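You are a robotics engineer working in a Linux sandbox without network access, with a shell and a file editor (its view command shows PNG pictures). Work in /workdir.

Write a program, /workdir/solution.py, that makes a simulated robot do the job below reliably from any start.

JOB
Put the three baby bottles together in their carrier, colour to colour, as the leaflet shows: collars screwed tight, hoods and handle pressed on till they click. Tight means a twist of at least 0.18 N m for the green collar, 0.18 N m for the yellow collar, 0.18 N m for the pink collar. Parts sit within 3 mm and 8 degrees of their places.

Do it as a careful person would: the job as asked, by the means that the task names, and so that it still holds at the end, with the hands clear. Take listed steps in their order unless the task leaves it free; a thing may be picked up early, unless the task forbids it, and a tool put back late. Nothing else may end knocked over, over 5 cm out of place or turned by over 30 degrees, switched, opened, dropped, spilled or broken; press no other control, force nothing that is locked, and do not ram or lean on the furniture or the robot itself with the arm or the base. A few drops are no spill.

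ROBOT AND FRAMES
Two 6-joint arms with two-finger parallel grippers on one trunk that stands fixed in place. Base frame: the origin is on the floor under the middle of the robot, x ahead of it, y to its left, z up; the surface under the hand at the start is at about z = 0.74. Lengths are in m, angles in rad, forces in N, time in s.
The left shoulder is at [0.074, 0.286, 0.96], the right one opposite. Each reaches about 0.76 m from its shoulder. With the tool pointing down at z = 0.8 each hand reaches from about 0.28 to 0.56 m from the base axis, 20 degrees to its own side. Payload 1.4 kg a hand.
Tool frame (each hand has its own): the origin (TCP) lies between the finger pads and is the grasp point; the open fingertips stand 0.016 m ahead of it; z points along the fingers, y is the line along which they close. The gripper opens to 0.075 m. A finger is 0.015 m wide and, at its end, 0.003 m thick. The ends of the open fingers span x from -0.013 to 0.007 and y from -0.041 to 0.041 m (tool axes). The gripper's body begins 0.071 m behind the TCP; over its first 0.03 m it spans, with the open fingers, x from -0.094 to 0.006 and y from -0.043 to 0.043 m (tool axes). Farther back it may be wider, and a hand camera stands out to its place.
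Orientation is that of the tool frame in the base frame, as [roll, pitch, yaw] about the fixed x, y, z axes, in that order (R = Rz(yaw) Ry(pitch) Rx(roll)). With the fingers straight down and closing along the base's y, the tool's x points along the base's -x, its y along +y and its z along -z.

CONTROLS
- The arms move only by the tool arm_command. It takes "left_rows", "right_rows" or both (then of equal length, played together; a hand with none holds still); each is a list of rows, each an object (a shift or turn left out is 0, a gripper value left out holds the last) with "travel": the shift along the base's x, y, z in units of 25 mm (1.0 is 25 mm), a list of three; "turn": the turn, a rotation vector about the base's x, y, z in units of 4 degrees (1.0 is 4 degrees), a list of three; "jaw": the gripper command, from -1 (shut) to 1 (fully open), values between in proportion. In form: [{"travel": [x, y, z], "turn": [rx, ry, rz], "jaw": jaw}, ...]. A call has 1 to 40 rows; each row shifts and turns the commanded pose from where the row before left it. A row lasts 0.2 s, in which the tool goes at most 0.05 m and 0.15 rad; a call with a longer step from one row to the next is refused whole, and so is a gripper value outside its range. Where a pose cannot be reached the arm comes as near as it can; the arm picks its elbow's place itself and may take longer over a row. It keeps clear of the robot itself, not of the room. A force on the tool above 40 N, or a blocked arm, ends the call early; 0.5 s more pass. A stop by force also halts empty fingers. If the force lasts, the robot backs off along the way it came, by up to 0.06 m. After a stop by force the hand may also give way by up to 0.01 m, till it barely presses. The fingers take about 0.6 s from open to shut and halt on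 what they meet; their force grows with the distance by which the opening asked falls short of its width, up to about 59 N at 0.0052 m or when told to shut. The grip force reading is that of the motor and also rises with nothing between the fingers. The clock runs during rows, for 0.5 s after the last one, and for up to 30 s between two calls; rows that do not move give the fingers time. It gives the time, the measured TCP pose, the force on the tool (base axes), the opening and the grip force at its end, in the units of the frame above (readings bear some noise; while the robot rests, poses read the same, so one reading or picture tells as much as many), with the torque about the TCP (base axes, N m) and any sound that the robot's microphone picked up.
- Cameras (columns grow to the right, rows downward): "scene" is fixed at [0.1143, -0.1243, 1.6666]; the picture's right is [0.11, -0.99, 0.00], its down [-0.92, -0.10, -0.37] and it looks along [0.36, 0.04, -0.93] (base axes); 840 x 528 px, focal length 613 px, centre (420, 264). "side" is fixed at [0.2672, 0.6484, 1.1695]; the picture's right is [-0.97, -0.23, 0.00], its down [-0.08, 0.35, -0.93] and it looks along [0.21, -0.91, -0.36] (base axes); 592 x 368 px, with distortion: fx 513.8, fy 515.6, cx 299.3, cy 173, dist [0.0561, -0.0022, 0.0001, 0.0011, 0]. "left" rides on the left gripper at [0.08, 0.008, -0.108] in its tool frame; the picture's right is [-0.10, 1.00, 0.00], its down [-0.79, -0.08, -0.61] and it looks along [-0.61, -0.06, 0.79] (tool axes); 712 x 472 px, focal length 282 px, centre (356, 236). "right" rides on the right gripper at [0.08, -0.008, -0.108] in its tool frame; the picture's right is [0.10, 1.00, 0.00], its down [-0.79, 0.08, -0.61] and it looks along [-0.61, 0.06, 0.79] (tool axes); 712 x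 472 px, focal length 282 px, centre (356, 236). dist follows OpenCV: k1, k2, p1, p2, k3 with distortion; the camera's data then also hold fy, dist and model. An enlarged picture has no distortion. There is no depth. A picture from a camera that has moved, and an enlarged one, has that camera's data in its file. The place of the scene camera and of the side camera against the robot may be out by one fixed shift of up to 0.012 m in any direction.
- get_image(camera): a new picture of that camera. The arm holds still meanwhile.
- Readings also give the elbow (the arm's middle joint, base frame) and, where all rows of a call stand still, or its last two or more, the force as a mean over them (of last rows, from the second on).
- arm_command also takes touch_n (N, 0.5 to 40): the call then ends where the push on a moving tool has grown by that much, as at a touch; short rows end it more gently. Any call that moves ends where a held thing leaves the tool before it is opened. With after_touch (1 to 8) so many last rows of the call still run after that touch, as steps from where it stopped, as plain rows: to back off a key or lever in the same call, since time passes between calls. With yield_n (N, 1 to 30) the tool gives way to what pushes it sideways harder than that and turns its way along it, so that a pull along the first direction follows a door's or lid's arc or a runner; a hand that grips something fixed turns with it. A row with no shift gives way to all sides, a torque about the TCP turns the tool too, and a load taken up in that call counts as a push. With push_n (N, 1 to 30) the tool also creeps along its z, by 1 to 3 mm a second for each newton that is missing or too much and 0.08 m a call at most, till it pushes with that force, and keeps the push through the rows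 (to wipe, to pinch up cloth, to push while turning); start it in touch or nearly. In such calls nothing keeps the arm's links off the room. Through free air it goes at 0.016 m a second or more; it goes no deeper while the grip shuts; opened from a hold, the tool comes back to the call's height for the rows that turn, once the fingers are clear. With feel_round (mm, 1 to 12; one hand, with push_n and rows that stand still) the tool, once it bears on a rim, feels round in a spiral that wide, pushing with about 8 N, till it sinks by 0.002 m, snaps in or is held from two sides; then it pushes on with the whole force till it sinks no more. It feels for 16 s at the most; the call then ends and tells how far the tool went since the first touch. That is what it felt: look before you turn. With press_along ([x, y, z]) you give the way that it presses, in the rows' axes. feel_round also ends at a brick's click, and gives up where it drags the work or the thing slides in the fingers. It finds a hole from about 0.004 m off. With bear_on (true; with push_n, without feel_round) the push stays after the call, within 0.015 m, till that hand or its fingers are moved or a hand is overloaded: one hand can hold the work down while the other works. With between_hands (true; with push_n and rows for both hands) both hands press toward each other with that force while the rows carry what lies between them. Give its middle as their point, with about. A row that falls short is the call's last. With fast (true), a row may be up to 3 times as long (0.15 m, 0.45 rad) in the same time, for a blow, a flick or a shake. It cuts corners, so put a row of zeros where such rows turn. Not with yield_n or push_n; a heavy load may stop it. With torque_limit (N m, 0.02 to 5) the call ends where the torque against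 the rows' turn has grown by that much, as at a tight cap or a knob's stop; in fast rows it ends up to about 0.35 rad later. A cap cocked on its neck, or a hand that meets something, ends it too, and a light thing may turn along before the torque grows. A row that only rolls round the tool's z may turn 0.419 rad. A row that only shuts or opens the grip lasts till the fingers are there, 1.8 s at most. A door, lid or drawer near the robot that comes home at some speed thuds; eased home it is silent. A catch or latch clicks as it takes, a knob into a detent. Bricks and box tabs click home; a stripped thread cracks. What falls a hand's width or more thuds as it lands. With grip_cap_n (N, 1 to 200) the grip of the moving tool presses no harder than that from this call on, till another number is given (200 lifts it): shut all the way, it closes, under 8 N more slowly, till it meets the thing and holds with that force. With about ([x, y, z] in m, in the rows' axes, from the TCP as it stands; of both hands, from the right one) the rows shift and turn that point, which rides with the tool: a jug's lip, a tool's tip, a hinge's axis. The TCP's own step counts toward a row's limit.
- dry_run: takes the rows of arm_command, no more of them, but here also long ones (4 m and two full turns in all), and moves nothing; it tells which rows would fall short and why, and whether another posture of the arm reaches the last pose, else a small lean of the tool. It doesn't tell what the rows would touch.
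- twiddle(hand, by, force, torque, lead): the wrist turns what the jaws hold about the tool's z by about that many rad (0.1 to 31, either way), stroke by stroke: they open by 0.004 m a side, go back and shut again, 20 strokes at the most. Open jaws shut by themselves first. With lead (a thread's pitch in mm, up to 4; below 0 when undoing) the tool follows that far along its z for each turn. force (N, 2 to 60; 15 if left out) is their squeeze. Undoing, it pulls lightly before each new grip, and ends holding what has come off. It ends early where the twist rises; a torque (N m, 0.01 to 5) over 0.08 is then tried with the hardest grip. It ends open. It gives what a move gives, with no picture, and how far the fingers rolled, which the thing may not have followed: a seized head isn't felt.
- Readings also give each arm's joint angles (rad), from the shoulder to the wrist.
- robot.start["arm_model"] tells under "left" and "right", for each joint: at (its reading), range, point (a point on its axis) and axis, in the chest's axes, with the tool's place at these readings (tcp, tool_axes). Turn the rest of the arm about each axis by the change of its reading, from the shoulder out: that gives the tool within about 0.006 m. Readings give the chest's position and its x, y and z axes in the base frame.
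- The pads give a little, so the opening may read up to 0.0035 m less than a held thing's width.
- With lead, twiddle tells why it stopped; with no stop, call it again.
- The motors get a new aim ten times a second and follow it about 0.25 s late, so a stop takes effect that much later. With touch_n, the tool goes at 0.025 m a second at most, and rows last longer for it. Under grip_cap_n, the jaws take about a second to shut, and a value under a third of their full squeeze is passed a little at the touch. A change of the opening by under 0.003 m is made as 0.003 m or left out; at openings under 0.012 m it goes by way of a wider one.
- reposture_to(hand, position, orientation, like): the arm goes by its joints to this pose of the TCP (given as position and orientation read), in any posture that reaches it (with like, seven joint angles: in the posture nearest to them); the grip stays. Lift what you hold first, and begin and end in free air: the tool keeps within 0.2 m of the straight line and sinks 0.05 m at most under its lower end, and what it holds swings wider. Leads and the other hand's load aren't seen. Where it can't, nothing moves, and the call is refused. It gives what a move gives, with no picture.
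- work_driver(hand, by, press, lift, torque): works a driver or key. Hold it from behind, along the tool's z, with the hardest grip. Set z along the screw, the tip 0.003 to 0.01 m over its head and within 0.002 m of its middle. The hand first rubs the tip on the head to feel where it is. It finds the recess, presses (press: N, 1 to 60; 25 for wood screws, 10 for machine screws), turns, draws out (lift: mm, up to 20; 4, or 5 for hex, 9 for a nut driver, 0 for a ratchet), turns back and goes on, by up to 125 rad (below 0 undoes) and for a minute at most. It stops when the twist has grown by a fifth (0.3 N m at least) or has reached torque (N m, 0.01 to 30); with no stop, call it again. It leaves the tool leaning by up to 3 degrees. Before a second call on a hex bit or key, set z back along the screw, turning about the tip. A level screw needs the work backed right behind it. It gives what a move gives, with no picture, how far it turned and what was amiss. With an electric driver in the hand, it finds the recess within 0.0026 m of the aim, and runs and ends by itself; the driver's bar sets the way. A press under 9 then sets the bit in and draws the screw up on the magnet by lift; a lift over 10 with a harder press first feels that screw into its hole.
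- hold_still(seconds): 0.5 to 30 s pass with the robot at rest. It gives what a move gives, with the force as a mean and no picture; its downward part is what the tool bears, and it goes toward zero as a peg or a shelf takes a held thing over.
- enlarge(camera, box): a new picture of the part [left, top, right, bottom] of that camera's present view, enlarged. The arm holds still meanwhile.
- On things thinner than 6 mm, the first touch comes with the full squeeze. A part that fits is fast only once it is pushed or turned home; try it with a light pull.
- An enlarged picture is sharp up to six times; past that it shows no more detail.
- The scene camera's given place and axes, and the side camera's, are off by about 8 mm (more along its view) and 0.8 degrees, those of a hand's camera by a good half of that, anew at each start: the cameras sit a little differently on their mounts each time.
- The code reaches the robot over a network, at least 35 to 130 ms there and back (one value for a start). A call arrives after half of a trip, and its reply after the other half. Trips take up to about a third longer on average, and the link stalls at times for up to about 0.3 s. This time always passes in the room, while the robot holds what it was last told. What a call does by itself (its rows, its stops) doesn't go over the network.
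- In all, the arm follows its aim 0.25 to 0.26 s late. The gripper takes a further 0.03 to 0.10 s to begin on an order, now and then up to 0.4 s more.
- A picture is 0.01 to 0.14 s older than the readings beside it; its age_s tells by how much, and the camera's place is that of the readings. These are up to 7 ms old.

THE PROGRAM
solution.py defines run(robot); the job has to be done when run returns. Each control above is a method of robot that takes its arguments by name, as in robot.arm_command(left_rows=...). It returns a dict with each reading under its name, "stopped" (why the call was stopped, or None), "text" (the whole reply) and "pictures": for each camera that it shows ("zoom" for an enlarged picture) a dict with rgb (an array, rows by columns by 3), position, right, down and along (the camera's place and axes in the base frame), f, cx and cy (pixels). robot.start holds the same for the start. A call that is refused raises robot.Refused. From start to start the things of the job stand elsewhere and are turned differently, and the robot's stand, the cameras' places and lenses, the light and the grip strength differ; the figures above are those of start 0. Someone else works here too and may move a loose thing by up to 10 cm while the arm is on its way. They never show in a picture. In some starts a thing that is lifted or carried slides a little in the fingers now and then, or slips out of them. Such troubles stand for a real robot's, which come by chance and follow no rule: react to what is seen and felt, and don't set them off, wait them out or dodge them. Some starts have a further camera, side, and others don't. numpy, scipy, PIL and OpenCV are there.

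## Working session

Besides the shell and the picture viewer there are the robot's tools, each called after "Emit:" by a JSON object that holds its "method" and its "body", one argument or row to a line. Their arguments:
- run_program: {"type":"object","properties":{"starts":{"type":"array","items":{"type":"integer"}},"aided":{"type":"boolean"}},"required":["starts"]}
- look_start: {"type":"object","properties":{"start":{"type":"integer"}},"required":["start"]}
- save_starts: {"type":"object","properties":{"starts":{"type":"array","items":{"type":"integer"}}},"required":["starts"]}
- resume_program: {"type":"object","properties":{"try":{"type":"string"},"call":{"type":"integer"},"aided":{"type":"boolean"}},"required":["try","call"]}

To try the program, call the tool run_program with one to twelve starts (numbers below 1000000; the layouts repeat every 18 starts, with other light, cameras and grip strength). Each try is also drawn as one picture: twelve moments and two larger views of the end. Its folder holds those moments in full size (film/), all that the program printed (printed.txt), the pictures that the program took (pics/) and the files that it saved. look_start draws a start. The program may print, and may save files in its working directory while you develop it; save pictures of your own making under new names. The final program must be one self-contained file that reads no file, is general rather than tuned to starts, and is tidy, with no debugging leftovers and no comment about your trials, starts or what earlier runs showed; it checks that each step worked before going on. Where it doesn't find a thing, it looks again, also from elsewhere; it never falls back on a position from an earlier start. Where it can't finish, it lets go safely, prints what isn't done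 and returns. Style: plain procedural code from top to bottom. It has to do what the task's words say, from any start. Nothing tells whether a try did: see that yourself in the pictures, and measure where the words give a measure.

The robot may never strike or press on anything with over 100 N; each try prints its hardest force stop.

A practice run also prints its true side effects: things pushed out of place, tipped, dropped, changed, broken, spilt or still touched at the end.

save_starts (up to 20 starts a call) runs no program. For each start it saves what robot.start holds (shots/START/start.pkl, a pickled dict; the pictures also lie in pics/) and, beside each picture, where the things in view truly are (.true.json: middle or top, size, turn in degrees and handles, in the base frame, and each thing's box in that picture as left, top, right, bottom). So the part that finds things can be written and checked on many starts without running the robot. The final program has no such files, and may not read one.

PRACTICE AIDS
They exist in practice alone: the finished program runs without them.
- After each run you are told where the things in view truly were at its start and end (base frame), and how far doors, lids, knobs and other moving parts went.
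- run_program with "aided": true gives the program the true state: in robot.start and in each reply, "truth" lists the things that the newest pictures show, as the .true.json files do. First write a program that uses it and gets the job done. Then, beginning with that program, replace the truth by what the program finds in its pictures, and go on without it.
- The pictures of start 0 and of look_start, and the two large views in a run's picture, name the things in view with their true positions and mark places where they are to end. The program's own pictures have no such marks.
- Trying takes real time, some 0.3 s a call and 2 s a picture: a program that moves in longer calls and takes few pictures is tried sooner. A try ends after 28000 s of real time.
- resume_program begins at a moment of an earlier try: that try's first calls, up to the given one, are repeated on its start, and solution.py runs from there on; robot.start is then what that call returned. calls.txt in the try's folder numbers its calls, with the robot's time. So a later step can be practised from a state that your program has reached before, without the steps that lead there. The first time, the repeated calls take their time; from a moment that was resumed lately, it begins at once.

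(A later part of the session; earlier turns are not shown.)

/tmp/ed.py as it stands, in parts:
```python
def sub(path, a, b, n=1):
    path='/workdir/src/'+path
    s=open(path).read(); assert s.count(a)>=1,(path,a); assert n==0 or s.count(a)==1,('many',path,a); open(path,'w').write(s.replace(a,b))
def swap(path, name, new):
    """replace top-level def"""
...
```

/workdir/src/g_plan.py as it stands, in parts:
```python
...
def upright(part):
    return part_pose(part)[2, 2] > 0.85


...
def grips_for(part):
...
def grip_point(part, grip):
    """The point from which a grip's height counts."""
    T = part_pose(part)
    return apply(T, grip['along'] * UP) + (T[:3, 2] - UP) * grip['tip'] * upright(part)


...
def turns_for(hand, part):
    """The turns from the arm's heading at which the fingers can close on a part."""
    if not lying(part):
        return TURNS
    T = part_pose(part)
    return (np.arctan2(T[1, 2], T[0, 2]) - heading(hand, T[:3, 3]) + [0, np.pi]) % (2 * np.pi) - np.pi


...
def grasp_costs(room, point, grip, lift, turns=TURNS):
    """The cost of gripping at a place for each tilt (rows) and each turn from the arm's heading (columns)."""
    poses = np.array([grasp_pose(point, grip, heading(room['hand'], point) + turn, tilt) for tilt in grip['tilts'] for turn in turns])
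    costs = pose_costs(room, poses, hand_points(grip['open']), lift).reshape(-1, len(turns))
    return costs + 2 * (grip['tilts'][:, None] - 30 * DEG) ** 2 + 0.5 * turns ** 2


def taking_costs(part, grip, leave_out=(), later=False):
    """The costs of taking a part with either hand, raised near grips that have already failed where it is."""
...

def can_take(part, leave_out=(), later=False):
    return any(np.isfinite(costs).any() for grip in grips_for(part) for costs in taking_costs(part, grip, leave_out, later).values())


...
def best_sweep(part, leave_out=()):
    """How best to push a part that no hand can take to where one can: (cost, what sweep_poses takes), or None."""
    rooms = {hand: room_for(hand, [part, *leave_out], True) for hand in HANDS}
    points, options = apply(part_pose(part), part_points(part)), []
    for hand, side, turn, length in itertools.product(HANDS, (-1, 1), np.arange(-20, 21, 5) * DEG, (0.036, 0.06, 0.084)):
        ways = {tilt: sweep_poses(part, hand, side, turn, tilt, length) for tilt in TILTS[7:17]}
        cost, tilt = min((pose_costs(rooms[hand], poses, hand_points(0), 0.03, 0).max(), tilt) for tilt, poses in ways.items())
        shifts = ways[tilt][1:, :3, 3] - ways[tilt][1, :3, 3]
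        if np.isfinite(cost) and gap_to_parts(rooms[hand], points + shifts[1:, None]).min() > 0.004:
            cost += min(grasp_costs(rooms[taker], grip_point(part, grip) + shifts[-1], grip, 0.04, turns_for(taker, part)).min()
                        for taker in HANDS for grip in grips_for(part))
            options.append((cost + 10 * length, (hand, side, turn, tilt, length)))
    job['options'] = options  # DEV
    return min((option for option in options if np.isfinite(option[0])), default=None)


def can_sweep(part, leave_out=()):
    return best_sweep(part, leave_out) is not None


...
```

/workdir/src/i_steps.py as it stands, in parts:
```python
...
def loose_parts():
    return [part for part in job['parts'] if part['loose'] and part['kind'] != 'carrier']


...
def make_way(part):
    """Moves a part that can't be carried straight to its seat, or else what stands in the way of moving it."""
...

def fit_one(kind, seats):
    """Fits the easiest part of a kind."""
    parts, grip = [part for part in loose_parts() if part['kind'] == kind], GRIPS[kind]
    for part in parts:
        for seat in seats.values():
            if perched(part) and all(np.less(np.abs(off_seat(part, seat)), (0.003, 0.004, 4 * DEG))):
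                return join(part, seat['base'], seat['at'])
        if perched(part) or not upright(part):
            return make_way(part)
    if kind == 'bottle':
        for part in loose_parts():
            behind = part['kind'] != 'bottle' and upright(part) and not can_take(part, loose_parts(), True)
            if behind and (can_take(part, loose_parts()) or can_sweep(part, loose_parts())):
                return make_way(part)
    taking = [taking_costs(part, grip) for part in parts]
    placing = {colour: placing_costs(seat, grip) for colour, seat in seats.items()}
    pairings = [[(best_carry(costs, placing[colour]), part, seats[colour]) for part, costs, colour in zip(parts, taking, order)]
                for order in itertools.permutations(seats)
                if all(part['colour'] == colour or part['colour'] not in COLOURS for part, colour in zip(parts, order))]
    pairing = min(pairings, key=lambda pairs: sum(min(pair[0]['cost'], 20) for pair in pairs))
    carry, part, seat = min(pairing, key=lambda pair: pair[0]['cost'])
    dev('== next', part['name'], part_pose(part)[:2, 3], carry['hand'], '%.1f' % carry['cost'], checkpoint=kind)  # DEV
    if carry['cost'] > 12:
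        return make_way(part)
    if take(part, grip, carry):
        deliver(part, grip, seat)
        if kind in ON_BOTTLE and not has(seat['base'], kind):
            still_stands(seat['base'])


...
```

```bash
cd /workdir; cat > /tmp/e7.py <<'E'
import sys; sys.path.insert(0,'/tmp')
from ed import *
swap('g_plan.py','can_take','''
def taking_cost(part, leave_out=(), later=False):
    return min(costs.min() for grip in grips_for(part) for costs in taking_costs(part, grip, leave_out, later).values())


def can_take(part, leave_out=()):
    return np.isfinite(taking_cost(part, leave_out))
''')
sub('g_plan.py',"""            cost += min(grasp_costs(rooms[taker], grip_point(part, grip) + shifts[-1], grip, 0.04, turns_for(taker, part)).min()
                        for taker in HANDS for grip in grips_for(part))
""","""            cost += min(grasp_costs(rooms[taker], grip_point(part, grip) + shifts[-1], grip, 0.04, turns_for(taker, part)).min() + 4 * i
                        for taker in HANDS for i, grip in enumerate(grips_for(part)))
""")
sub('i_steps.py',"""        for part in loose_parts():
            behind = part['kind'] != 'bottle' and upright(part) and not can_take(part, loose_parts(), True)
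            if behind and (can_take(part, loose_parts()) or can_sweep(part, loose_parts())):
                return make_way(part)
""","""        for part in filter(gets_shut_in, loose_parts()):
            return make_way(part)
""")
sub('i_steps.py',"""def fit_one(kind, seats):""","""def gets_shut_in(part):
    \"\"\"Whether a part that can be moved now would be hard to get at once the bottles stand in the carrier.\"\"\"
    if part['kind'] == 'bottle' or not upright(part):
        return False
    now, later = (taking_cost(part, loose_parts(), later) for later in (False, True))
    return later > 5 and (now < later - 0.5 if np.isfinite(now) else can_sweep(part, loose_parts()))


def fit_one(kind, seats):""")
E
python3 /tmp/e7.py; cd dev; export OMP_NUM_THREADS=1; (python3 sim.py 2 & python3 sim.py 8 9 3; wait) | cut -c1-700; cd ..; cp stub.py solution.py; cat solution.py
```

```text
L8 SHIFT(pink hood [ 0.62 -0.04] r48 tip28 c13.9 ->[0.38 0.08] lean0) 21s
L9 SHIFT(amber teat [0.57 0.12] r45 tip8 c10.4 ->[0.4  0.02] lean0) SHIFT(blue vent [0.69 0.01] l51 tip14 c19.4 ->[ 0.38 -0.04] lean0) 26s
L3 ve:l42/4.6 co:r48/5.0 tw80 SHIFT(green hood [ 0.74 -0.08] r57 tip28 c15.5 ->[0.46 0.  ] lean0) ha:r63/5.9 17s
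L2 SWEEP(blue vent None) SHIFT(pink bottle [0.69 0.08] l51 tip62 c4.2 ->[0.46 0.  ] lean0) SWEEP(blue vent (np.float64(13.638899214975964), ('right', 1, np.float64(-0.3490658503988659), np.float64(0.9948376736367679), 0.06))) [0.71 0.07 0.74]    SHIFT(blue vent [0.71 0.07] l51 tip14 c17.0 ->[0.44 0.02] lean0) tw60 tw80 ho:r30/5.2 ho:r48/9.4 78s
import sys; sys.path.insert(0,'/workdir/dev')
import hooks, i_steps
def run(robot): hooks.guarded(i_steps.run,robot)
```

Emit:
{"method": "run_program", "body": {
  "starts": [56,63,60,54],
  "aided": true
}}

```text
start 56: the program ran to its end; ended at 1977 s after 1143 calls; force stops 0; side effects: none; picture: runs/051_start56/film.png
truly, at the start (base frame, m): bottle carrier middle [0.582, -0.005, 0.753], turned -90.0 degrees; green baby bottle middle [0.615, 0.189, 0.796], turned 56.0 degrees; vent insert middle [0.717, 0.006, 0.749], turned 16.0 degrees; bottle teat middle [0.495, 0.222, 0.758], turned 109.0 degrees; yellow baby bottle middle [0.382, 0.203, 0.796], turned 130.0 degrees; vent insert middle [0.442, 0.073, 0.749], turned 161.0 degrees; bottle teat middle [0.523, 0.154, 0.758], turned -112.0 degrees; pink baby bottle middle [0.692, 0.081, 0.796], turned -176.0 degrees; vent insert middle [0.345, -0.125, 0.749], turned 114.0 degrees; bottle teat middle [0.433, -0.054, 0.758], turned 159.0 degrees; green collar middle [0.389, -0.25, 0.749], turned -95.0 degrees; green hood middle [0.677, -0.159, 0.763], turned 12.0 degrees; yellow collar middle [0.372, 0.051, 0.749], turned -24.0 degrees; yellow hood middle [0.509, -0.253, 0.763], turned 165.0 degrees; pink collar middle [0.45, -0.18, 0.749], turned 172.0 degrees; pink hood middle [0.325, -0.32, 0.763], turned 106.0 degrees
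truly, at the end (base frame, m): bottle carrier middle [0.577, -0.007, 0.753], turned -90.0 degrees; green baby bottle middle [0.558, 0.069, 0.803], turned 118.0 degrees; bottle teat middle [0.557, -0.007, 0.879], turned 130.0 degrees; yellow baby bottle middle [0.557, -0.007, 0.803], turned 175.0 degrees; vent insert middle [0.558, -0.083, 0.857], turned -134.0 degrees; bottle teat middle [0.559, 0.069, 0.879], turned -81.0 degrees; pink baby bottle middle [0.557, -0.083, 0.803], turned -146.0 degrees; vent insert middle [0.559, 0.069, 0.857], turned -84.0 degrees; bottle teat middle [0.558, -0.083, 0.879], turned 141.0 degrees; green collar middle [0.558, 0.069, 0.858], turned 31.0 degrees; green hood middle [0.558, 0.069, 0.882], turned 27.0 degrees; yellow collar middle [0.557, -0.007, 0.858], turned 150.0 degrees; yellow hood middle [0.557, -0.007, 0.882], turned -121.0 degrees; pink collar middle [0.557, -0.083, 0.858], turned -78.0 degrees; pink hood middle [0.557, -0.083, 0.882], turned -145.0 degrees; carrier handle middle [0.613, -0.007, 0.835], turned -109.0 degrees
c32 SHIFT blue vent [0.723 0.002 0.74 ] [-0. -0.  1.] cost=inf None <shift c32>
c32 SWEEP blue vent None <sweep c32>
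c32 SHIFT pink bottle [0.698 0.077 0.74 ] [-0.001  0.     1.   ] cost=4.12 hand=left tilt=0.89 turn=0.17 0.0620 <shift c32>
c45 FORGET pink bottle [0.46 0.   0.74]
c53 SHIFT blue vent [ 0.724 -0.001  0.74 ] [-0.    -0.001  1.   ] cost=inf None <shift c53>
c53 SWEEP blue vent None <sweep c53>
c53 SHIFT green bottle [0.622 0.184 0.74 ] [-0.001  0.     1.   ] cost=4.04 hand=left tilt=0.73 turn=0.52 0.0620 <shift c53>
c70 FORGET green bottle [ 0.421 -0.121  0.741]
c78 SHIFT blue vent [ 0.724 -0.001  0.74 ] [-0.    -0.001  1.   ] cost=inf None <shift c78>
c78 SWEEP blue vent (np.float64(11.33043389009556), ('left', -1, np.float64(-0.17453292519943295), np.float64(1.0471975511965976), 0.084)) <sweep c78>
c91 FORGET blue vent [ 0.723 -0.001  0.737]
c253 MOVED blue vent [ 0.35  -0.131  0.74 ] [ 0.363 -0.101  0.74 ] [v76 left ]
c255 MOVED blue vent [ 0.363 -0.101  0.74 ] [ 0.381 -0.057  0.74 ] [v78 left ]
c284 SHIFT blue vent [ 0.694 -0.074  0.74 ] [ 0. -0.  1.] cost=inf None <shift c284>
c284 SHIFT white handle [ 0.593 -0.161  0.74 ] [-0.001 -0.     1.   ] cost=2.46 hand=right tilt=0.68 turn=0.0000 0.16 <shift c284>
c299 FORGET white handle [ 0.378 -0.04   0.74 ]
All three bottles are put together in the carrier.
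real 2504s calls 1143 cpu 350 rss 241

start 63: the program ran to its end; ended at 722 s after 426 calls; force stops 0; side effects: none; picture: runs/051_start63/film.png
truly, at the start (base frame, m): bottle carrier middle [0.577, -0.041, 0.753], turned -89.0 degrees; green baby bottle middle [0.678, -0.091, 0.796], turned 72.0 degrees; vent insert middle [0.691, 0.011, 0.749], turned 72.0 degrees; bottle teat middle [0.471, 0.056, 0.758], turned -146.0 degrees; yellow baby bottle middle [0.348, -0.131, 0.796], turned -104.0 degrees; vent insert middle [0.552, -0.213, 0.749], turned 67.0 degrees; bottle teat middle [0.569, 0.118, 0.758], turned 165.0 degrees; pink baby bottle middle [0.406, 0.171, 0.796], turned 63.0 degrees; vent insert middle [0.326, -0.25, 0.749], turned -136.0 degrees; bottle teat middle [0.384, 0.081, 0.758], turned -65.0 degrees; green collar middle [0.473, -0.117, 0.749], turned -145.0 degrees; green hood middle [0.671, -0.258, 0.763], turned -82.0 degrees; yellow collar middle [0.319, 0.019, 0.749], turned 178.0 degrees; yellow hood middle [0.598, -0.289, 0.763], turned -96.0 degrees; pink collar middle [0.464, -0.02, 0.749], turned -180.0 degrees; pink hood middle [0.437, -0.24, 0.763], turned 92.0 degrees
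truly, at the end (base frame, m): bottle carrier middle [0.577, -0.041, 0.753], turned -89.0 degrees; green baby bottle middle [0.557, 0.034, 0.803], turned 38.0 degrees; vent insert middle [0.691, 0.009, 0.749], turned 64.0 degrees; bottle teat middle [0.471, 0.056, 0.758], turned -146.0 degrees; yellow baby bottle middle [0.558, -0.041, 0.803], turned -51.0 degrees; vent insert middle [0.558, -0.117, 0.857], turned 95.0 degrees; bottle teat middle [0.378, -0.097, 0.758], turned 94.0 degrees; pink baby bottle middle [0.558, -0.117, 0.803], turned 30.0 degrees; vent insert middle [0.557, 0.034, 0.857], turned -72.0 degrees; bottle teat middle [0.384, 0.081, 0.758], turned -65.0 degrees; green collar middle [0.473, -0.117, 0.749], turned -145.0 degrees; green hood middle [0.671, -0.258, 0.763], turned -82.0 degrees; yellow collar middle [0.319, 0.019, 0.749], turned 178.0 degrees; yellow hood middle [0.598, -0.289, 0.763], turned -96.0 degrees; pink collar middle [0.464, -0.02, 0.749], turned -180.0 degrees; pink hood middle [0.437, -0.24, 0.763], turned 92.0 degrees
.694 0.012 0.74 ] [ 0. -0.  1.] cost=58.32 hand=left tilt=0.89 turn=-0.35 0.0138 <shift c342>
c351 BALK blue vent left 0.97 None
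c352 SHIFT blue vent [0.694 0.012 0.74 ] [ 0. -0.  1.] cost=63.35 hand=left tilt=0.89 turn=-0.35 0.0138 <shift c352>
c358 BALK blue vent left 0.98 None
c358 NOT HELD blue vent 0.0322 14.70 0.98
c360 FORGET blue vent [0.695 0.012 0.74 ]
c368 SHIFT blue vent [0.692 0.011 0.74 ] [ 0. -0.  1.] cost=67.72 hand=left tilt=0.89 turn=-0.35 0.0138 <shift c368>
c377 BALK blue vent left 0.98 None
c378 SHIFT blue vent [0.692 0.011 0.74 ] [ 0. -0.  1.] cost=72.76 hand=left tilt=0.89 turn=-0.35 0.0138 <shift c378>
c384 BALK blue vent left 0.98 None
c384 NOT HELD blue vent 0.0322 11.90 0.98
c386 FORGET blue vent [0.692 0.01  0.74 ]
c394 SHIFT blue vent [0.692 0.01  0.74 ] [ 0. -0.  1.] cost=77.65 hand=left tilt=0.89 turn=-0.35 0.0138 <shift c394>
c404 BALK blue vent left 0.95 None
c404 NOT HELD blue vent 0.0319 11.10 0.95
c406 FORGET blue vent [0.692 0.01  0.74 ]
c414 SHIFT blue vent [0.694 0.011 0.74 ] [0. 0. 1.] cost=83.43 hand=left tilt=0.89 turn=-0.35 0.0138 <shift c414>
c424 BALK blue vent left 0.86 None
c425 SHIFT blue vent [0.695 0.01  0.74 ] [0. 0. 1.] cost=inf None <shift c425>
c425 SWEEP blue vent None <sweep c425>
c425 TROUBLE Traceback (most recent call last):
  File "/workdir/src/i_steps.py", line 480, in attempt
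    step()
    ~~~~^^
  File "/workdir/src/i_steps.py", line 490, in assemble
    if not advance() and
Stopped: the blue vent is out of reach
c426 SHIFT blue vent [0.695 0.01  0.74 ] [0. 0. 1.] cost=inf None <shift c426>
c426 SWEEP blue vent None <sweep c426>
c426 TROUBLE Traceback (most recent call last):
  File "/workdir/src/i_steps.py", line 480, in attempt
    step()
    ~~~~^^
  File "/workdir/src/i_steps.py", line 490, in assemble
    if not advance() and
Stopped: the blue vent is out of reach
c426 SHIFT blue vent [0.695 0.01  0.74 ] [0. 0. 1.] cost=inf None <shift c426>
c426 SWEEP blue vent None <sweep c426>
c426 TROUBLE Traceback (most recent call last):
  File "/workdir/src/i_steps.py", line 480, in attempt
    step()
    ~~~~^^
  File "/workdir/src/i_steps.py", line 490, in assemble
    if not advance() and
Stopped: the blue vent is out of reach
Not done: yellow vent, green teat, yellow teat, pink teat, green collar, yellow collar, pink collar, green hood, yellow hood, pink hood, white handle, tightening the green collar, tightening the yellow collar, tightening the pink collar
real 658s calls 426 cpu 156 rss 241

start 60: the program ran to its end; ended at 1723 s after 1018 calls; force stops 0; side effects: none; picture: runs/051_start60/film.png
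truly, at the start (base frame, m): bottle carrier middle [0.611, -0.124, 0.753], turned -91.0 degrees; green baby bottle middle [0.471, 0.063, 0.796], turned 66.0 degrees; vent insert middle [0.445, -0.293, 0.749], turned -98.0 degrees; bottle teat middle [0.344, -0.066, 0.758], turned 52.0 degrees; yellow baby bottle middle [0.392, 0.076, 0.796], turned 9.0 degrees; vent insert middle [0.339, -0.249, 0.749], turned 130.0 degrees; bottle teat middle [0.554, 0.041, 0.758], turned -103.0 degrees; pink baby bottle middle [0.648, 0.106, 0.796], turned 137.0 degrees; vent insert middle [0.312, -0.358, 0.749], turned 114.0 degrees; bottle teat middle [0.338, -0.148, 0.758], turned -72.0 degrees; green collar middle [0.419, -0.114, 0.749], turned 6.0 degrees; green hood middle [0.688, -0.319, 0.763], turned 38.0 degrees; yellow collar middle [0.416, -0.041, 0.749], turned 91.0 degrees; yellow hood middle [0.589, -0.343, 0.763], turned 27.0 degrees; pink collar middle [0.501, -0.09, 0.749], turned -149.0 degrees; pink hood middle [0.426, -0.203, 0.763], turned -147.0 degrees
truly, at the end (base frame, m): bottle carrier middle [0.609, -0.124, 0.753], turned -90.0 degrees; green baby bottle middle [0.591, -0.048, 0.803], turned 130.0 degrees; vent insert middle [0.589, -0.201, 0.857], turned 64.0 degrees; bottle teat middle [0.59, -0.125, 0.879], turned 10.0 degrees; yellow baby bottle middle [0.589, -0.124, 0.803], turned 79.0 degrees; vent insert middle [0.591, -0.048, 0.857], turned -76.0 degrees; bottle teat middle [0.589, -0.201, 0.879], turned -106.0 degrees; pink baby bottle middle [0.589, -0.2, 0.803], turned -96.0 degrees; vent insert middle [0.589, -0.125, 0.857], turned -170.0 degrees; bottle teat middle [0.591, -0.048, 0.879], turned 53.0 degrees; green collar middle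 [0.591, -0.048, 0.858], turned 36.0 degrees; green hood middle [0.591, -0.048, 0.882], turned 55.0 degrees; yellow collar middle [0.589, -0.124, 0.858], turned 129.0 degrees; yellow hood middle [0.589, -0.124, 0.882], turned 70.0 degrees; pink collar middle [0.589, -0.201, 0.858], turned -59.0 degrees; pink hood middle [0.589, -0.2, 0.883], turned -171.0 degrees
All three bottles are put together in the carrier.
real 2204s calls 1018 cpu 212 rss 248

start 54: the program ran to its end; ended at 1753 s after 1054 calls; force stops 0; side effects: none; picture: runs/051_start54/film.png
truly, at the start (base frame, m): bottle carrier middle [0.541, -0.102, 0.753], turned -91.0 degrees; green baby bottle middle [0.564, 0.07, 0.796], turned 32.0 degrees; vent insert middle [0.27, -0.057, 0.749], turned 95.0 degrees; bottle teat middle [0.403, 0.004, 0.758], turned 17.0 degrees; yellow baby bottle middle [0.419, 0.123, 0.796], turned 146.0 degrees; vent insert middle [0.299, -0.263, 0.749], turned 97.0 degrees; bottle teat middle [0.339, 0.101, 0.758], turned -174.0 degrees; pink baby bottle middle [0.655, 0.108, 0.796], turned -172.0 degrees; vent insert middle [0.641, -0.209, 0.749], turned 138.0 degrees; bottle teat middle [0.636, -0.132, 0.758], turned -140.0 degrees; green collar middle [0.323, 0.011, 0.749], turned -106.0 degrees; green hood middle [0.628, -0.334, 0.763], turned -98.0 degrees; yellow collar middle [0.379, -0.071, 0.749], turned 63.0 degrees; yellow hood middle [0.482, -0.278, 0.763], turned 141.0 degrees; pink collar middle [0.397, -0.252, 0.749], turned -83.0 degrees; pink hood middle [0.302, -0.17, 0.763], turned -168.0 degrees
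truly, at the end (base frame, m): bottle carrier middle [0.538, -0.102, 0.753], turned -91.0 degrees; green baby bottle middle [0.52, -0.025, 0.803], turned 85.0 degrees; vent insert middle [0.517, -0.178, 0.857], turned 105.0 degrees; bottle teat middle [0.519, -0.102, 0.879], turned 119.0 degrees; yellow baby bottle middle [0.518, -0.102, 0.803], turned -146.0 degrees; vent insert middle [0.52, -0.025, 0.857], turned -85.0 degrees; bottle teat middle [0.517, -0.178, 0.879], turned 167.0 degrees; pink baby bottle middle [0.516, -0.178, 0.803], turned -88.0 degrees; vent insert middle [0.518, -0.102, 0.857], turned -102.0 degrees; bottle teat middle [0.521, -0.025, 0.879], turned -147.0 degrees; green collar middle [0.52, -0.025, 0.858], turned 59.0 degrees; green hood middle [0.52, -0.025, 0.882], turned -75.0 degrees; yellow collar middle [0.518, -0.102, 0.858], turned 123.0 degrees; yellow hood middle [0.518, -0.102, 0.882], turned 171.0 degrees; pink collar middle [0.516, -0.178, 0.858], turned 56.0 degrees; pink hood middle [0.517, -0.178, 0.883], turned 138.0 degrees
c173 MOVED amber teat [0.4  0.01 0.74] [0.402 0.015 0.74 ] [v57 right ]
c193 SHIFT blue vent [ 0.639 -0.204  0.74 ] [ 0.001 -0.     1.   ] cost=inf None <shift c193>
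c193 SHIFT white handle [ 0.575 -0.246  0.74 ] [ 0.    -0.001  1.   ] cost=2.45 hand=right tilt=0.63 turn=0.0000 0.16 <shift c193>
c207 FORGET white handle [ 0.298 -0.061  0.743]
c212 MOVED amber teat [0.402 0.016 0.74 ] [0.4   0.011 0.74 ] [v71 scene ]
c224 BALK blue vent right 0.97 None
All three bottles are put together in the carrier.
real 2263s calls 1054 cpu 234 rss 241
```

```bash
cd /workdir; ls; wc -l src/*.py; cat /tmp/ed.py; cp -r src src_051
```

```text
dev
final.py
lg.sh
m.sh
pics
runs
shots
solution.py
src
src_040
src_047
src_048
src_049
src_old
start0
stub.py
view
   196 src/a_base.py
   195 src/b_shapes.py
   443 src/c_estimate.py
   159 src/d_motion.py
   110 src/e_room.py
   211 src/f_find.py
   371 src/g_plan.py
   292 src/h_hands.py
   505 src/i_steps.py
  2482 total
def sub(path, a, b, n=1):
    path='/workdir/src/'+path
    s=open(path).read(); assert s.count(a)>=1,(path,a); assert n==0 or s.count(a)==1,('many',path,a); open(path,'w').write(s.replace(a,b))
def swap(path, name, new):
    """replace top-level def"""
    import re
    path='/workdir/src/'+path
    s=open(path).read(); m=re.search(r'^def '+name+r'\(.*?(?=^\S|\Z)',s.replace('def '+name+'(','def '+name+'(',1),re.S|re.M)
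    i=s.index('def '+name+'('); assert i==0 or s[i-1]=='\n'
    m=re.search(r'\n\n\n(?=\S)',s[i:]); j=i+m.start() if m else len(s.rstrip('\n'))
    open(path,'w').write(s[:i]+new.strip('\n')+s[j:] if new else s[:i]+s[j+3:])
```

```bash
cd /workdir; cat src/i_steps.py
```

```text
from h_hands import *
# ---------------------------------------------------------------- finding the kit

# heading outwards in degrees, and distance from the arm's base
OVERVIEWS = ((-12, 0.3), (-45, 0.36), (10, 0.3), (-25, 0.41), (-58, 0.33))


def overview_pose(hand, outwards, distance):
    return hand_at(hand, outwards * DEG * SIDE[hand], distance, 1.0, 12 * DEG)


def see_fingers(hand):
    """Learns from the fingers' outline how the hand's camera sits."""
    observe([close_up(hand, tool_pose(hand)[:3, 3], 0.06)], [add_part('fingers', 'black', np.eye(4), np.zeros(6), hand)])


def survey():
    """Finds the kit, and ties both arms' estimates to it."""
    for hand in HANDS:
        rest(hand)
    find(sharp_picture('scene'), missing(), 0.7)
    for hand in HANDS:
        for outwards, distance in OVERVIEWS[:2]:
            travel(hand, overview_pose(hand, outwards, distance), 0.075)
            see_fingers(hand)
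            view = look([hand])[0]
            review(view)
            find(view, missing(), 0.7)
        rest(hand)
    search(False)
    mark_patch()


def nearest_hands(point):
    return sorted(HANDS, key=lambda hand: np.linalg.norm(point - arm_base(hand)))


def look_closely(part, fallen):
    """Checks from near by that a part which was just found is one, and which way up it is."""
    middle = middle_of(part)
    for hand in nearest_hands(middle):
        rest(OTHER[hand])
        if watch(hand, [part], middle):
            look([hand])
            view = close_up(hand, middle_of(part), 0.02 + sight_of(part))
            job['parts'].remove(part)
            if not any(try_place(view, part, T, True) for T in part['guesses']):
                find(view, [part], fallen=fallen, area=middle[:2] + np.array([[-0.05], [0.05]]))
            dev('closely', part['name'], part in job['parts'], part_pose(part)[:3, 3], part_pose(part)[:3, 2], view=view, truth=part)  # DEV
            if part not in job['parts']:
                job['mistaken'].append((part['name'], middle))
            elif part_pose(part)[2, 2] > 0.995 and abs(part_pose(part)[2, 3] - TABLE) < 0.004:
                stands_at(part, TABLE)
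            return


def search(fallen):
    """Looks for whatever is missing, from one place after another."""
    for camera, place in 2 * ([('scene', None)] + [(hand, place) for place in OVERVIEWS for hand in HANDS]):
        wanted = missing()
        if not wanted:
            break
        for hand in HANDS:
            if hand != camera:
                rest(hand)
        if place is None or travel(camera, overview_pose(camera, *place), 0.075):
            view = sharp_picture(camera)
            observe([view], job['parts'])
            review(view)
            for part in wanted:
                any(try_place(view, part, T, True) for T in part['guesses'])
            find(view, missing(), fallen=fallen)
            dev('searched', camera, [part['name'] for part in missing()], view=view)  # DEV
            for part in wanted:
                if part in job['parts'] and part['kind'] != 'carrier':
                    look_closely(part, fallen)
    job['mistaken'] = []


# ---------------------------------------------------------------- the joints

HOOD_TOP = 45 * MM
PITCH = 3 * MM
COLLAR_HOME = 101.5 * MM
ROLL_LIMIT = 1.75


def join(part, bottle, foot):
    """From now on the part is a piece of the bottle."""
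    bottle['pieces'].append(part['pieces'][0][:2] + (foot,))
    job['parts'], job['kit'] = ([other for other in job[name] if other is not part] for name in ('parts', 'kit'))


def split(bottle):
    """Takes the bottle's topmost piece to be a part of its own again."""
    kind, colour, foot = bottle['pieces'].pop()
    part = add_part(kind, colour, part_pose(bottle) @ pose(foot), [0.0015, 0.0015, 0.0007, 0.01, 0.01, 0])
    job['parts'].append(part)
    job['kit'].append(part)
    return part


def on_bottle(part, bottle):
    return apply(inverse(part_pose(bottle)), part_pose(part)[:3, 3])


def check_in_ring(bottle, seat):
    """Looks whether a bottle stands properly in its ring. If not, it counts as loose."""
    bottle['loose'] = True
    loosen(seat['base'], [0.001, 0.001, 0, 0, 0, 0.01])
    if sits(bottle, seat):
        stands_at(bottle, TABLE + PLATE)
        bottle['loose'] = False


def stand_in_ring(bottle, grip, seat):
    if lower_into(bottle, grip, seat, 0.001):
        let_go(bottle['holder'], bottle, grip)
        check_in_ring(bottle, seat)


def still_stands(bottle):
    """Goes to look at a bottle that was put in its ring. False if it has to be put there anew."""
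    seat = make_seat('bottle', the('carrier'), bottle['colour'])
    for hand in HANDS:
        rest(hand)
    review(*look(['scene'], seat_point(seat), 0.2))
    for hand in nearest_hands(seat_point(seat)):
        if watch(hand, [bottle, seat['base']], seat_point(seat) + 0.03 * UP):
            look_at([seat['base']], [hand])
            check_in_ring(bottle, seat)
            break
    return not bottle['loose']


def lay_on(part, grip, seat):
    if drop_on(part, grip, seat):
        join(part, seat['base'], seat['at'])


def top_offset(bottle):
    """How far off centre a bottle's topmost piece lies. None if it's gone or askew, and has to be laid on anew."""
    foot, top = bottle['pieces'][-1][2] * UP, split(bottle)
    if not any(look_at([top, bottle], HANDS, middle_of(top), reach) for reach in (0.045, 0.08)):
        top['guesses'] = [part_pose(top)]
        forget(top)
        return None
    off = on_bottle(top, bottle) * [1, 1, 0]
    dev('top off', top['name'], off * 1e3, '%.2f' % top['fit'])  # DEV
    if np.linalg.norm(off) > (0.0013 if top['kind'] == 'teat' else 0.0025):
        return None
    join(top, bottle, foot + off)
    return off


def lay_teat_on(teat, grip, seat):
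    if top_offset(seat['base']) is not None:
        lay_on(teat, grip, seat)


def lay_collar_on(collar, grip, seat):
    """A collar only goes over a teat that lies well centred, and then draws it to the middle."""
    bottle, off = seat['base'], top_offset(seat['base'])
    if off is not None and drop_on(collar, grip, dict(seat, at=seat['at'] + off / 2)):
        bottle['pieces'][1:] = [(kind, colour, foot * UP) for kind, colour, foot in bottle['pieces'][1:]]
        join(collar, bottle, seat['at'])


def press_hood_on(hood, grip, seat):
    """Lays a hood on its collar and presses it with the shut fingertips till it clicks."""
    hand, bottle = hood['holder'], seat['base']
    R = leaning(seat['yaw'], min(upright_tilt(in_hand(hood)), 60 * DEG))

    def goal(height):
        return pose(part_pose(hood)[:3, 3] + (HOOD_TOP + height) * UP - R @ FINGERTIP, R)

    if drop_on(hood, grip, seat):
        lift(hand, HOOD_TOP + 0.012)
        move(hand, [goal(0.015)], jaw=-1, grip_cap_n=15)
        for force in (15, 18, 22, 26):
            look_at([hood], HANDS, goal(0)[:3, 3], 0.06)
            creep(hand, goal(0.002))
            move(hand, [goal(-0.001)], 0.002)
            dev('  tip', (tool_pose(hand) - goal(0))[:3, 3] * 1e3, np.arccos(-R[2, 2]) / DEG)  # DEV
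            press(hand, apply(tool_pose(hand), FINGERTIP), force)
            move(hand, [goal(0.02)], 0.01)
            loosen(bottle, [0.001, 0.001, 0, 0, 0, 0])
            if not sits(hood, seat) or clicked(seat):
                break
    if clicked(seat):
        join(hood, bottle, seat['at'])


def press_handle_on(handle, grip, seat):
    """Lets the handle down onto its peg, grips its knob hard and presses it till it clicks."""
    hand = handle['holder']
    if not lower_into(handle, grip, seat, 0.003):
        return
    let_go(hand, handle, grip)
    for force in (19, 23, 27, 31):
        loosen(seat['base'], [0.002, 0.002, 0, 0, 0, 0.02])
        if clicked(seat) or not sits(handle, seat):
            break
        settle(hand, grasp_pose(grip_point(handle, grip), grip, seat['yaw'], np.arccos(-tool_pose(hand)[2, 2])), 0.002)
        set_jaws(hand, 0, grip_cap_n=200)
        if holds(hand, grip):
            press(hand, seat_point(seat), force)
        set_jaws(hand, grip['open'])
    handle['loose'] = not clicked(seat)


def twist_on(bottle):
    """Starts a collar on its thread by strokes about the upright, bearing down so that the bottle stays. True if it took."""
    collar, grip = split(bottle), GRIPS['collar']
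    collar['balks'] = list(bottle['balks'])
    stroke = longest_stroke(collar, bottle)
    if not np.isfinite(stroke['cost']):
        raise RuntimeError(f"no room to turn the {collar['name']}")
    hand, yaw = stroke['hand'], heading(stroke['hand'], part_pose(collar)[:3, 3]) + stroke['turn']
    angles = -np.arange(5 * DEG, stroke['span'] + DEG, 5 * DEG)
    dev('strokes', stroke)  # DEV
    started = False
    if reach_round(collar, grip, stroke):
        for turned in np.arange(stroke['span'], 720 * DEG, stroke['span']):
            set_jaws(hand, 0, grip_cap_n=30)
            T, foot = tool_pose(hand), part_pose(collar)[:3, 3]
            if abs(opening(hand) - grip['width']) < 0.003:
                move(hand, [T] + [raised(turn_about(foot, angle * UP) @ T, angle * PITCH / (2 * np.pi)) for angle in angles],
                     push=pressing(foot, 12))
                move(hand, [tool_pose(hand)])
            set_jaws(hand, grip['open'])
            loosen(collar, [0.002, 0.002, 0.0007, 0.01, 0.01, 0])
            loosen(bottle, [0.001, 0.001, 0, 0, 0, 0])
            loosen(the('carrier'), [0.0015, 0.0015, 0, 0, 0, 0.01])
            look_at([collar, bottle], [hand], foot, 0.06)
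            dev('stroke', on_bottle(collar, bottle) * 1e3, '%.2f' % collar['fit'], truth=collar)  # DEV
            started = turned > 230 * DEG and on_bottle(collar, bottle)[2] < ON_BOTTLE['collar'] - 0.0013
            if started or not shows(collar) and not look_at([collar], [hand], foot, 0.09):
                break
            foot = part_pose(collar)[:3, 3]
            move(hand, [grasp_pose(foot + 0.002 * UP, grip, yaw + angle, stroke['tilt']) for angle in np.r_[angles[::-2], 0]])
            look([hand], foot, 0.06)
            settle(hand, grasp_pose(part_pose(collar)[:3, 3], grip, yaw, stroke['tilt']), 0.0015, 3)
        lift(hand, 0.06)
        if not started and not shows(collar):
            collar['guesses'] = [part_pose(collar)]
            forget(collar)
    foot = on_bottle(collar, bottle)
    if collar in job['parts'] and (started or np.linalg.norm(foot - ON_BOTTLE['collar'] * UP, np.inf) < 0.0025 or foot[2] < ON_BOTTLE['collar']):
        join(collar, bottle, foot[2] * UP)
        bottle['balks'] = collar['balks']
    return started


def station(bottle):
    """A tool pose that holds the bottle out level, well over the table, where the other hand can turn it by its foot."""
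    hand, local = bottle['holder'], inverse(in_hand(bottle))
    options = []
    for x, y, z, bearing, slope in itertools.product((0.32, 0.38), (0.0, -0.06), (1.1, 1.16, 1.22), (60, 75), (0, 12, 24)):
        axis = np.cos(slope * DEG) * level(bearing * DEG * SIDE[hand]) + np.sin(slope * DEG) * UP
        feet = np.array([pose([x, y * SIDE[hand], z], turn_onto(UP, axis) @ rot(UP * roll)) for roll in np.arange(0, 360, 15) * DEG])
        own = reach_slack(hand, feet @ local)
        angles, other = joints_for(OTHER[hand], np.concatenate([feet @ pose(UP * depth) for depth in (0.012, -0.08)]))
        options.append((min(own.max(), other[abs(angles[:, 5]) < ROLL_LIMIT + 0.1].min()) - 0.1 * z, feet[own.argmax()] @ local))
        job['st'] = max(job.get('st', (-9,)), (options[-1][0], x, y, z, bearing, slope, own.max(), options[-1][0] + 0.1 * z))  # DEV
    return max(options, key=lambda option: option[0])[1]


def roll(hand, angle, step, **options):
    aim, count = job['aim'][hand], int(np.ceil(abs(angle) / step))
    return command(hand, [aim @ pose(np.zeros(3), rot(UP * angle * (i + 1) / count)) for i in range(count)], **options)


def wrist_roll(hand, T=None):
    return posture(hand, read_pose(hand) if T is None else T)['angles'][5]


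def twist_felt(hand, axis):
    return np.array(job['reply'][hand + '_moment']) @ axis


def turn_bottle(hand, turner, axis, step):
    """One stroke of the turning hand. True if the collar came up tight in it."""
    idle = twist_felt(hand, axis)
    set_jaws(turner, 0, grip_cap_n=45)
    dev('grip', opening(turner), '%.2f %.2f' % (idle, twist_felt(hand, axis)), job['reply'][hand + '_ft_force'], job['reply'][turner + '_ft_force'])  # DEV
    while opening(turner) > 0.04 and wrist_roll(turner) < ROLL_LIMIT - 0.2:
        stopped = roll(turner, ROLL_LIMIT - wrist_roll(turner), step, torque_limit=0.2)
        dev('rolled', '%.2f' % wrist_roll(turner), '%.2f %.2f' % (twist_felt(hand, axis) - idle, -twist_felt(turner, axis)), stopped)  # DEV
        if not stopped:
            break
        for _ in range(16):
            roll(turner, 0.025, 0.025)
            held, turning = twist_felt(hand, axis) - idle, -twist_felt(turner, axis)
            dev('  twist %.2f %.2f lag %.3f' % (held, turning, trail(turner)[5]))  # DEV
            if (held > 0.28 and turning > 0.5) or turning > 0.75:
                roll(turner, -0.15, 0.05)
                return held > 0.2
    return False


def screw_tight(bottle, grip):
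    """One hand holds the collar while the other turns the bottle by its foot till both feel the twist."""
    hand, turner = bottle['holder'], OTHER[bottle['holder']]
    rest(turner)
    if not travel(hand, station(bottle)) or not holds(hand, grip) or not see_held(bottle, [hand]):
        return False
    spin = min((pose(np.zeros(3), rot(UP * angle)) for angle in np.arange(0, 360, 5) * DEG),
               key=lambda spin: abs(wrist_roll(turner, part_pose(bottle) @ spin)))

    def goal(back, turn=-ROLL_LIMIT):
        T = part_pose(bottle) @ pose((0.012 - back) * UP) @ spin
        return T @ pose(np.zeros(3), rot(UP * (turn - wrist_roll(turner, T))))

    tight, to_go = False, (bottle['pieces'][-1][2][2] - COLLAR_HOME) / PITCH * 2 * np.pi
    if travel(turner, goal(0.09), 0.075):
        look_at([bottle], HANDS, middle_of(bottle), 0.1)
        move(turner, [goal(0.04)], 0.01)
        for stroke in range(1, 7):
            if not holds(hand, grip) or not see_held(bottle, [hand]):
                break
            settle(turner, goal(0), 0.002, 3)
            look([turner], part_pose(bottle)[:3, 3], 0.06)
            settle(turner, goal(0), 0.0015, 3)
            tight = turn_bottle(hand, turner, part_pose(bottle)[:3, 2], 0.12 if 2 * ROLL_LIMIT * stroke < to_go - 2 else 0.05)
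            set_jaws(turner, 0.075)
            if tight:
                break
            roll(turner, -ROLL_LIMIT - wrist_roll(turner), 0.13)
        move(turner, [goal(0.09, wrist_roll(turner))], 0.015)
    rest(turner)
    return tight


# ---------------------------------------------------------------- the job

JOINTS = {'bottle': stand_in_ring, 'vent': lay_on, 'teat': lay_teat_on, 'collar': lay_collar_on, 'hood': press_hood_on, 'handle': press_handle_on}


def has(bottle, kind):
    return any(piece[0] == kind for piece in bottle['pieces'])


def open_seats(kind):
    """The seats that still wait for a part of this kind, by colour."""
    if kind == 'handle':
        return {'white': make_seat(kind, the('carrier'))} if the(kind)['loose'] else {}
    bottles = {colour: the('bottle', colour) for colour in COLOURS}
    if kind == 'bottle':
        return {colour: make_seat(kind, the('carrier'), colour) for colour, bottle in bottles.items() if bottle['loose']}
    return {colour: make_seat(kind, bottle) for colour, bottle in bottles.items() if not has(bottle, kind)}


def loose_parts():
    return [part for part in job['parts'] if part['loose'] and part['kind'] != 'carrier']


def deliver(part, grip, seat):
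    """Makes the joint of a held part; where that fails, the part is left on its seat or on the table for another try."""
    hand, part['guesses'] = part['holder'], places_on(seat)
    if bring_over(part, grip, seat):
        dev(checkpoint='over')  # DEV
        JOINTS[part['kind']](part, grip, seat)
    if part['holder']:
        lift_clear(part)
        rest(OTHER[hand])
        set_down(part, grip, free_spots(part, seat_point(seat)))
    elif opening(hand) > 0.02:
        lift(hand, max(headroom(part, grip), seat['clears']) + 0.013)


def tighten(bottle):
    """Starts a collar on its thread, then takes the bottle out by it, screws it tight and puts the bottle back."""
    if not twist_on(bottle):
        return
    dev(checkpoint='twisted')  # DEV
    kind, colour, foot = bottle['pieces'][-1]
    grip = dict(GRIPS['collar'], tip=foot[2] + GRIPS['collar']['tip'], force=200)
    costs = taking_costs(bottle, grip)
    carry = best_carry(costs, costs)
    if take(bottle, grip, carry):
        bottle['loose'] = True
        if screw_tight(bottle, grip):
            job['tight'].add(colour)
            bottle['pieces'][-1] = (kind, colour, COLLAR_HOME * UP)
        dev('tight' if colour in job['tight'] else 'NOT TIGHT', truth=bottle)  # DEV
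        if holds(carry['hand'], grip):
            see_held(bottle, [carry['hand']])
        deliver(bottle, grip, make_seat('bottle', the('carrier'), colour))


def shift(part, avoid):
    """Stands a part upright on a better spot of the table. False if there is no way to."""
    spots = free_spots(part, avoid)
    carry = best_shift(part, spots)
    dev('SHIFT', part['name'], part_pose(part)[:3, 3], part_pose(part)[:3, 2], {k: v for k, v in carry.items() if k != 'grip'}, carry.get('grip', {}).get('tip'), checkpoint='shift')  # DEV
    if np.isfinite(carry['cost']) and take(part, carry['grip'], carry):
        set_down(part, carry['grip'], spots)
    return np.isfinite(carry['cost'])


def make_way(part):
    """Moves a part that can't be carried straight to its seat, or else what stands in the way of moving it."""
    place = middle_of(part)
    distances = [(np.linalg.norm(middle_of(other) - place), other) for other in loose_parts() if other is not part]
    near = blocking = [other for distance, other in sorted(distances, key=lambda pair: pair[0]) if distance < 0.22]
    can_move = can_take if can_take(part, near) else can_sweep
    if shift(part, place if upright(part) else np.zeros(3)) or can_move is can_sweep and sweep(part):
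        return
    for other in near[::-1]:
        fewer = [each for each in blocking if each is not other]
        blocking = fewer if can_move(part, fewer) else blocking
    if not can_move(part, near) or not any(shift(other, place) for other in blocking or near):
        raise RuntimeError(f"the {part['name']} is out of reach")


def gets_shut_in(part):
    """Whether a part that can be moved now would be hard to get at once the bottles stand in the carrier."""
    if part['kind'] == 'bottle' or not upright(part):
        return False
    now, later = (taking_cost(part, loose_parts(), later) for later in (False, True))
    return later > 5 and (now < later - 0.5 if np.isfinite(now) else can_sweep(part, loose_parts()))


def fit_one(kind, seats):
    """Fits the easiest part of a kind."""
    parts, grip = [part for part in loose_parts() if part['kind'] == kind], GRIPS[kind]
    for part in parts:
        for seat in seats.values():
            if perched(part) and all(np.less(np.abs(off_seat(part, seat)), (0.003, 0.004, 4 * DEG))):
                return join(part, seat['base'], seat['at'])
        if perched(part) or not upright(part):
            return make_way(part)
    if kind == 'bottle':
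        for part in filter(gets_shut_in, loose_parts()):
            return make_way(part)
    taking = [taking_costs(part, grip) for part in parts]
    placing = {colour: placing_costs(seat, grip) for colour, seat in seats.items()}
    pairings = [[(best_carry(costs, placing[colour]), part, seats[colour]) for part, costs, colour in zip(parts, taking, order)]
                for order in itertools.permutations(seats)
                if all(part['colour'] == colour or part['colour'] not in COLOURS for part, colour in zip(parts, order))]
    pairing = min(pairings, key=lambda pairs: sum(min(pair[0]['cost'], 20) for pair in pairs))
    carry, part, seat = min(pairing, key=lambda pair: pair[0]['cost'])
    dev('== next', part['name'], part_pose(part)[:2, 3], carry['hand'], '%.1f' % carry['cost'], checkpoint=kind)  # DEV
    if carry['cost'] > 12:
        return make_way(part)
    if take(part, grip, carry):
        deliver(part, grip, seat)
        if kind in ON_BOTTLE and not has(seat['base'], kind):
            still_stands(seat['base'])


def advance():
    """Does the next thing that the leaflet asks for. False when nothing is left."""
    search(True)
    if missing():
        raise RuntimeError('not found: ' + ', '.join(part['name'] for part in missing()))
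    slack = [the('bottle', colour) for colour in COLOURS if has(the('bottle', colour), 'collar') and colour not in job['tight']]
    for kind in JOINTS:
        if kind == 'collar' and slack:
            tighten(slack[0])
            return True
        if open_seats(kind):
            fit_one(kind, open_seats(kind))
            return True
    return False


def leave_off():
    """Puts down what a hand still holds and takes both hands clear."""
    for part in [part for part in job['parts'] if part['holder']]:
        set_down(part, GRIPS[part['kind']], free_spots(part, np.zeros(3)))
    for hand in HANDS:
        rest(hand)


def attempt(step):
    """Runs a step; whatever stops it, the program goes on. True if it ran to its end."""
    try:
        step()
        return True
    except Exception as trouble:
        import traceback; dev('TROUBLE', traceback.format_exc()[-900:])  # DEV
        print('Stopped:', trouble)
        return False


def assemble():
    for _ in range(70):
        if not advance() and all(still_stands(the('bottle', colour)) for colour in COLOURS):
            return


def run(robot):
    start_job(robot)
    list_kit()
    attempt(survey)
    for _ in range(3):
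        finished = attempt(assemble)
        attempt(leave_off)
        if finished:
            break
    undone = [f'{colour} {kind}' for kind in JOINTS for colour in open_seats(kind)]
    undone += [f'tightening the {colour} collar' for colour in COLOURS if colour not in job['tight']]
    print('Not done: ' + ', '.join(undone) if undone else 'All three bottles are put together in the carrier.')
```

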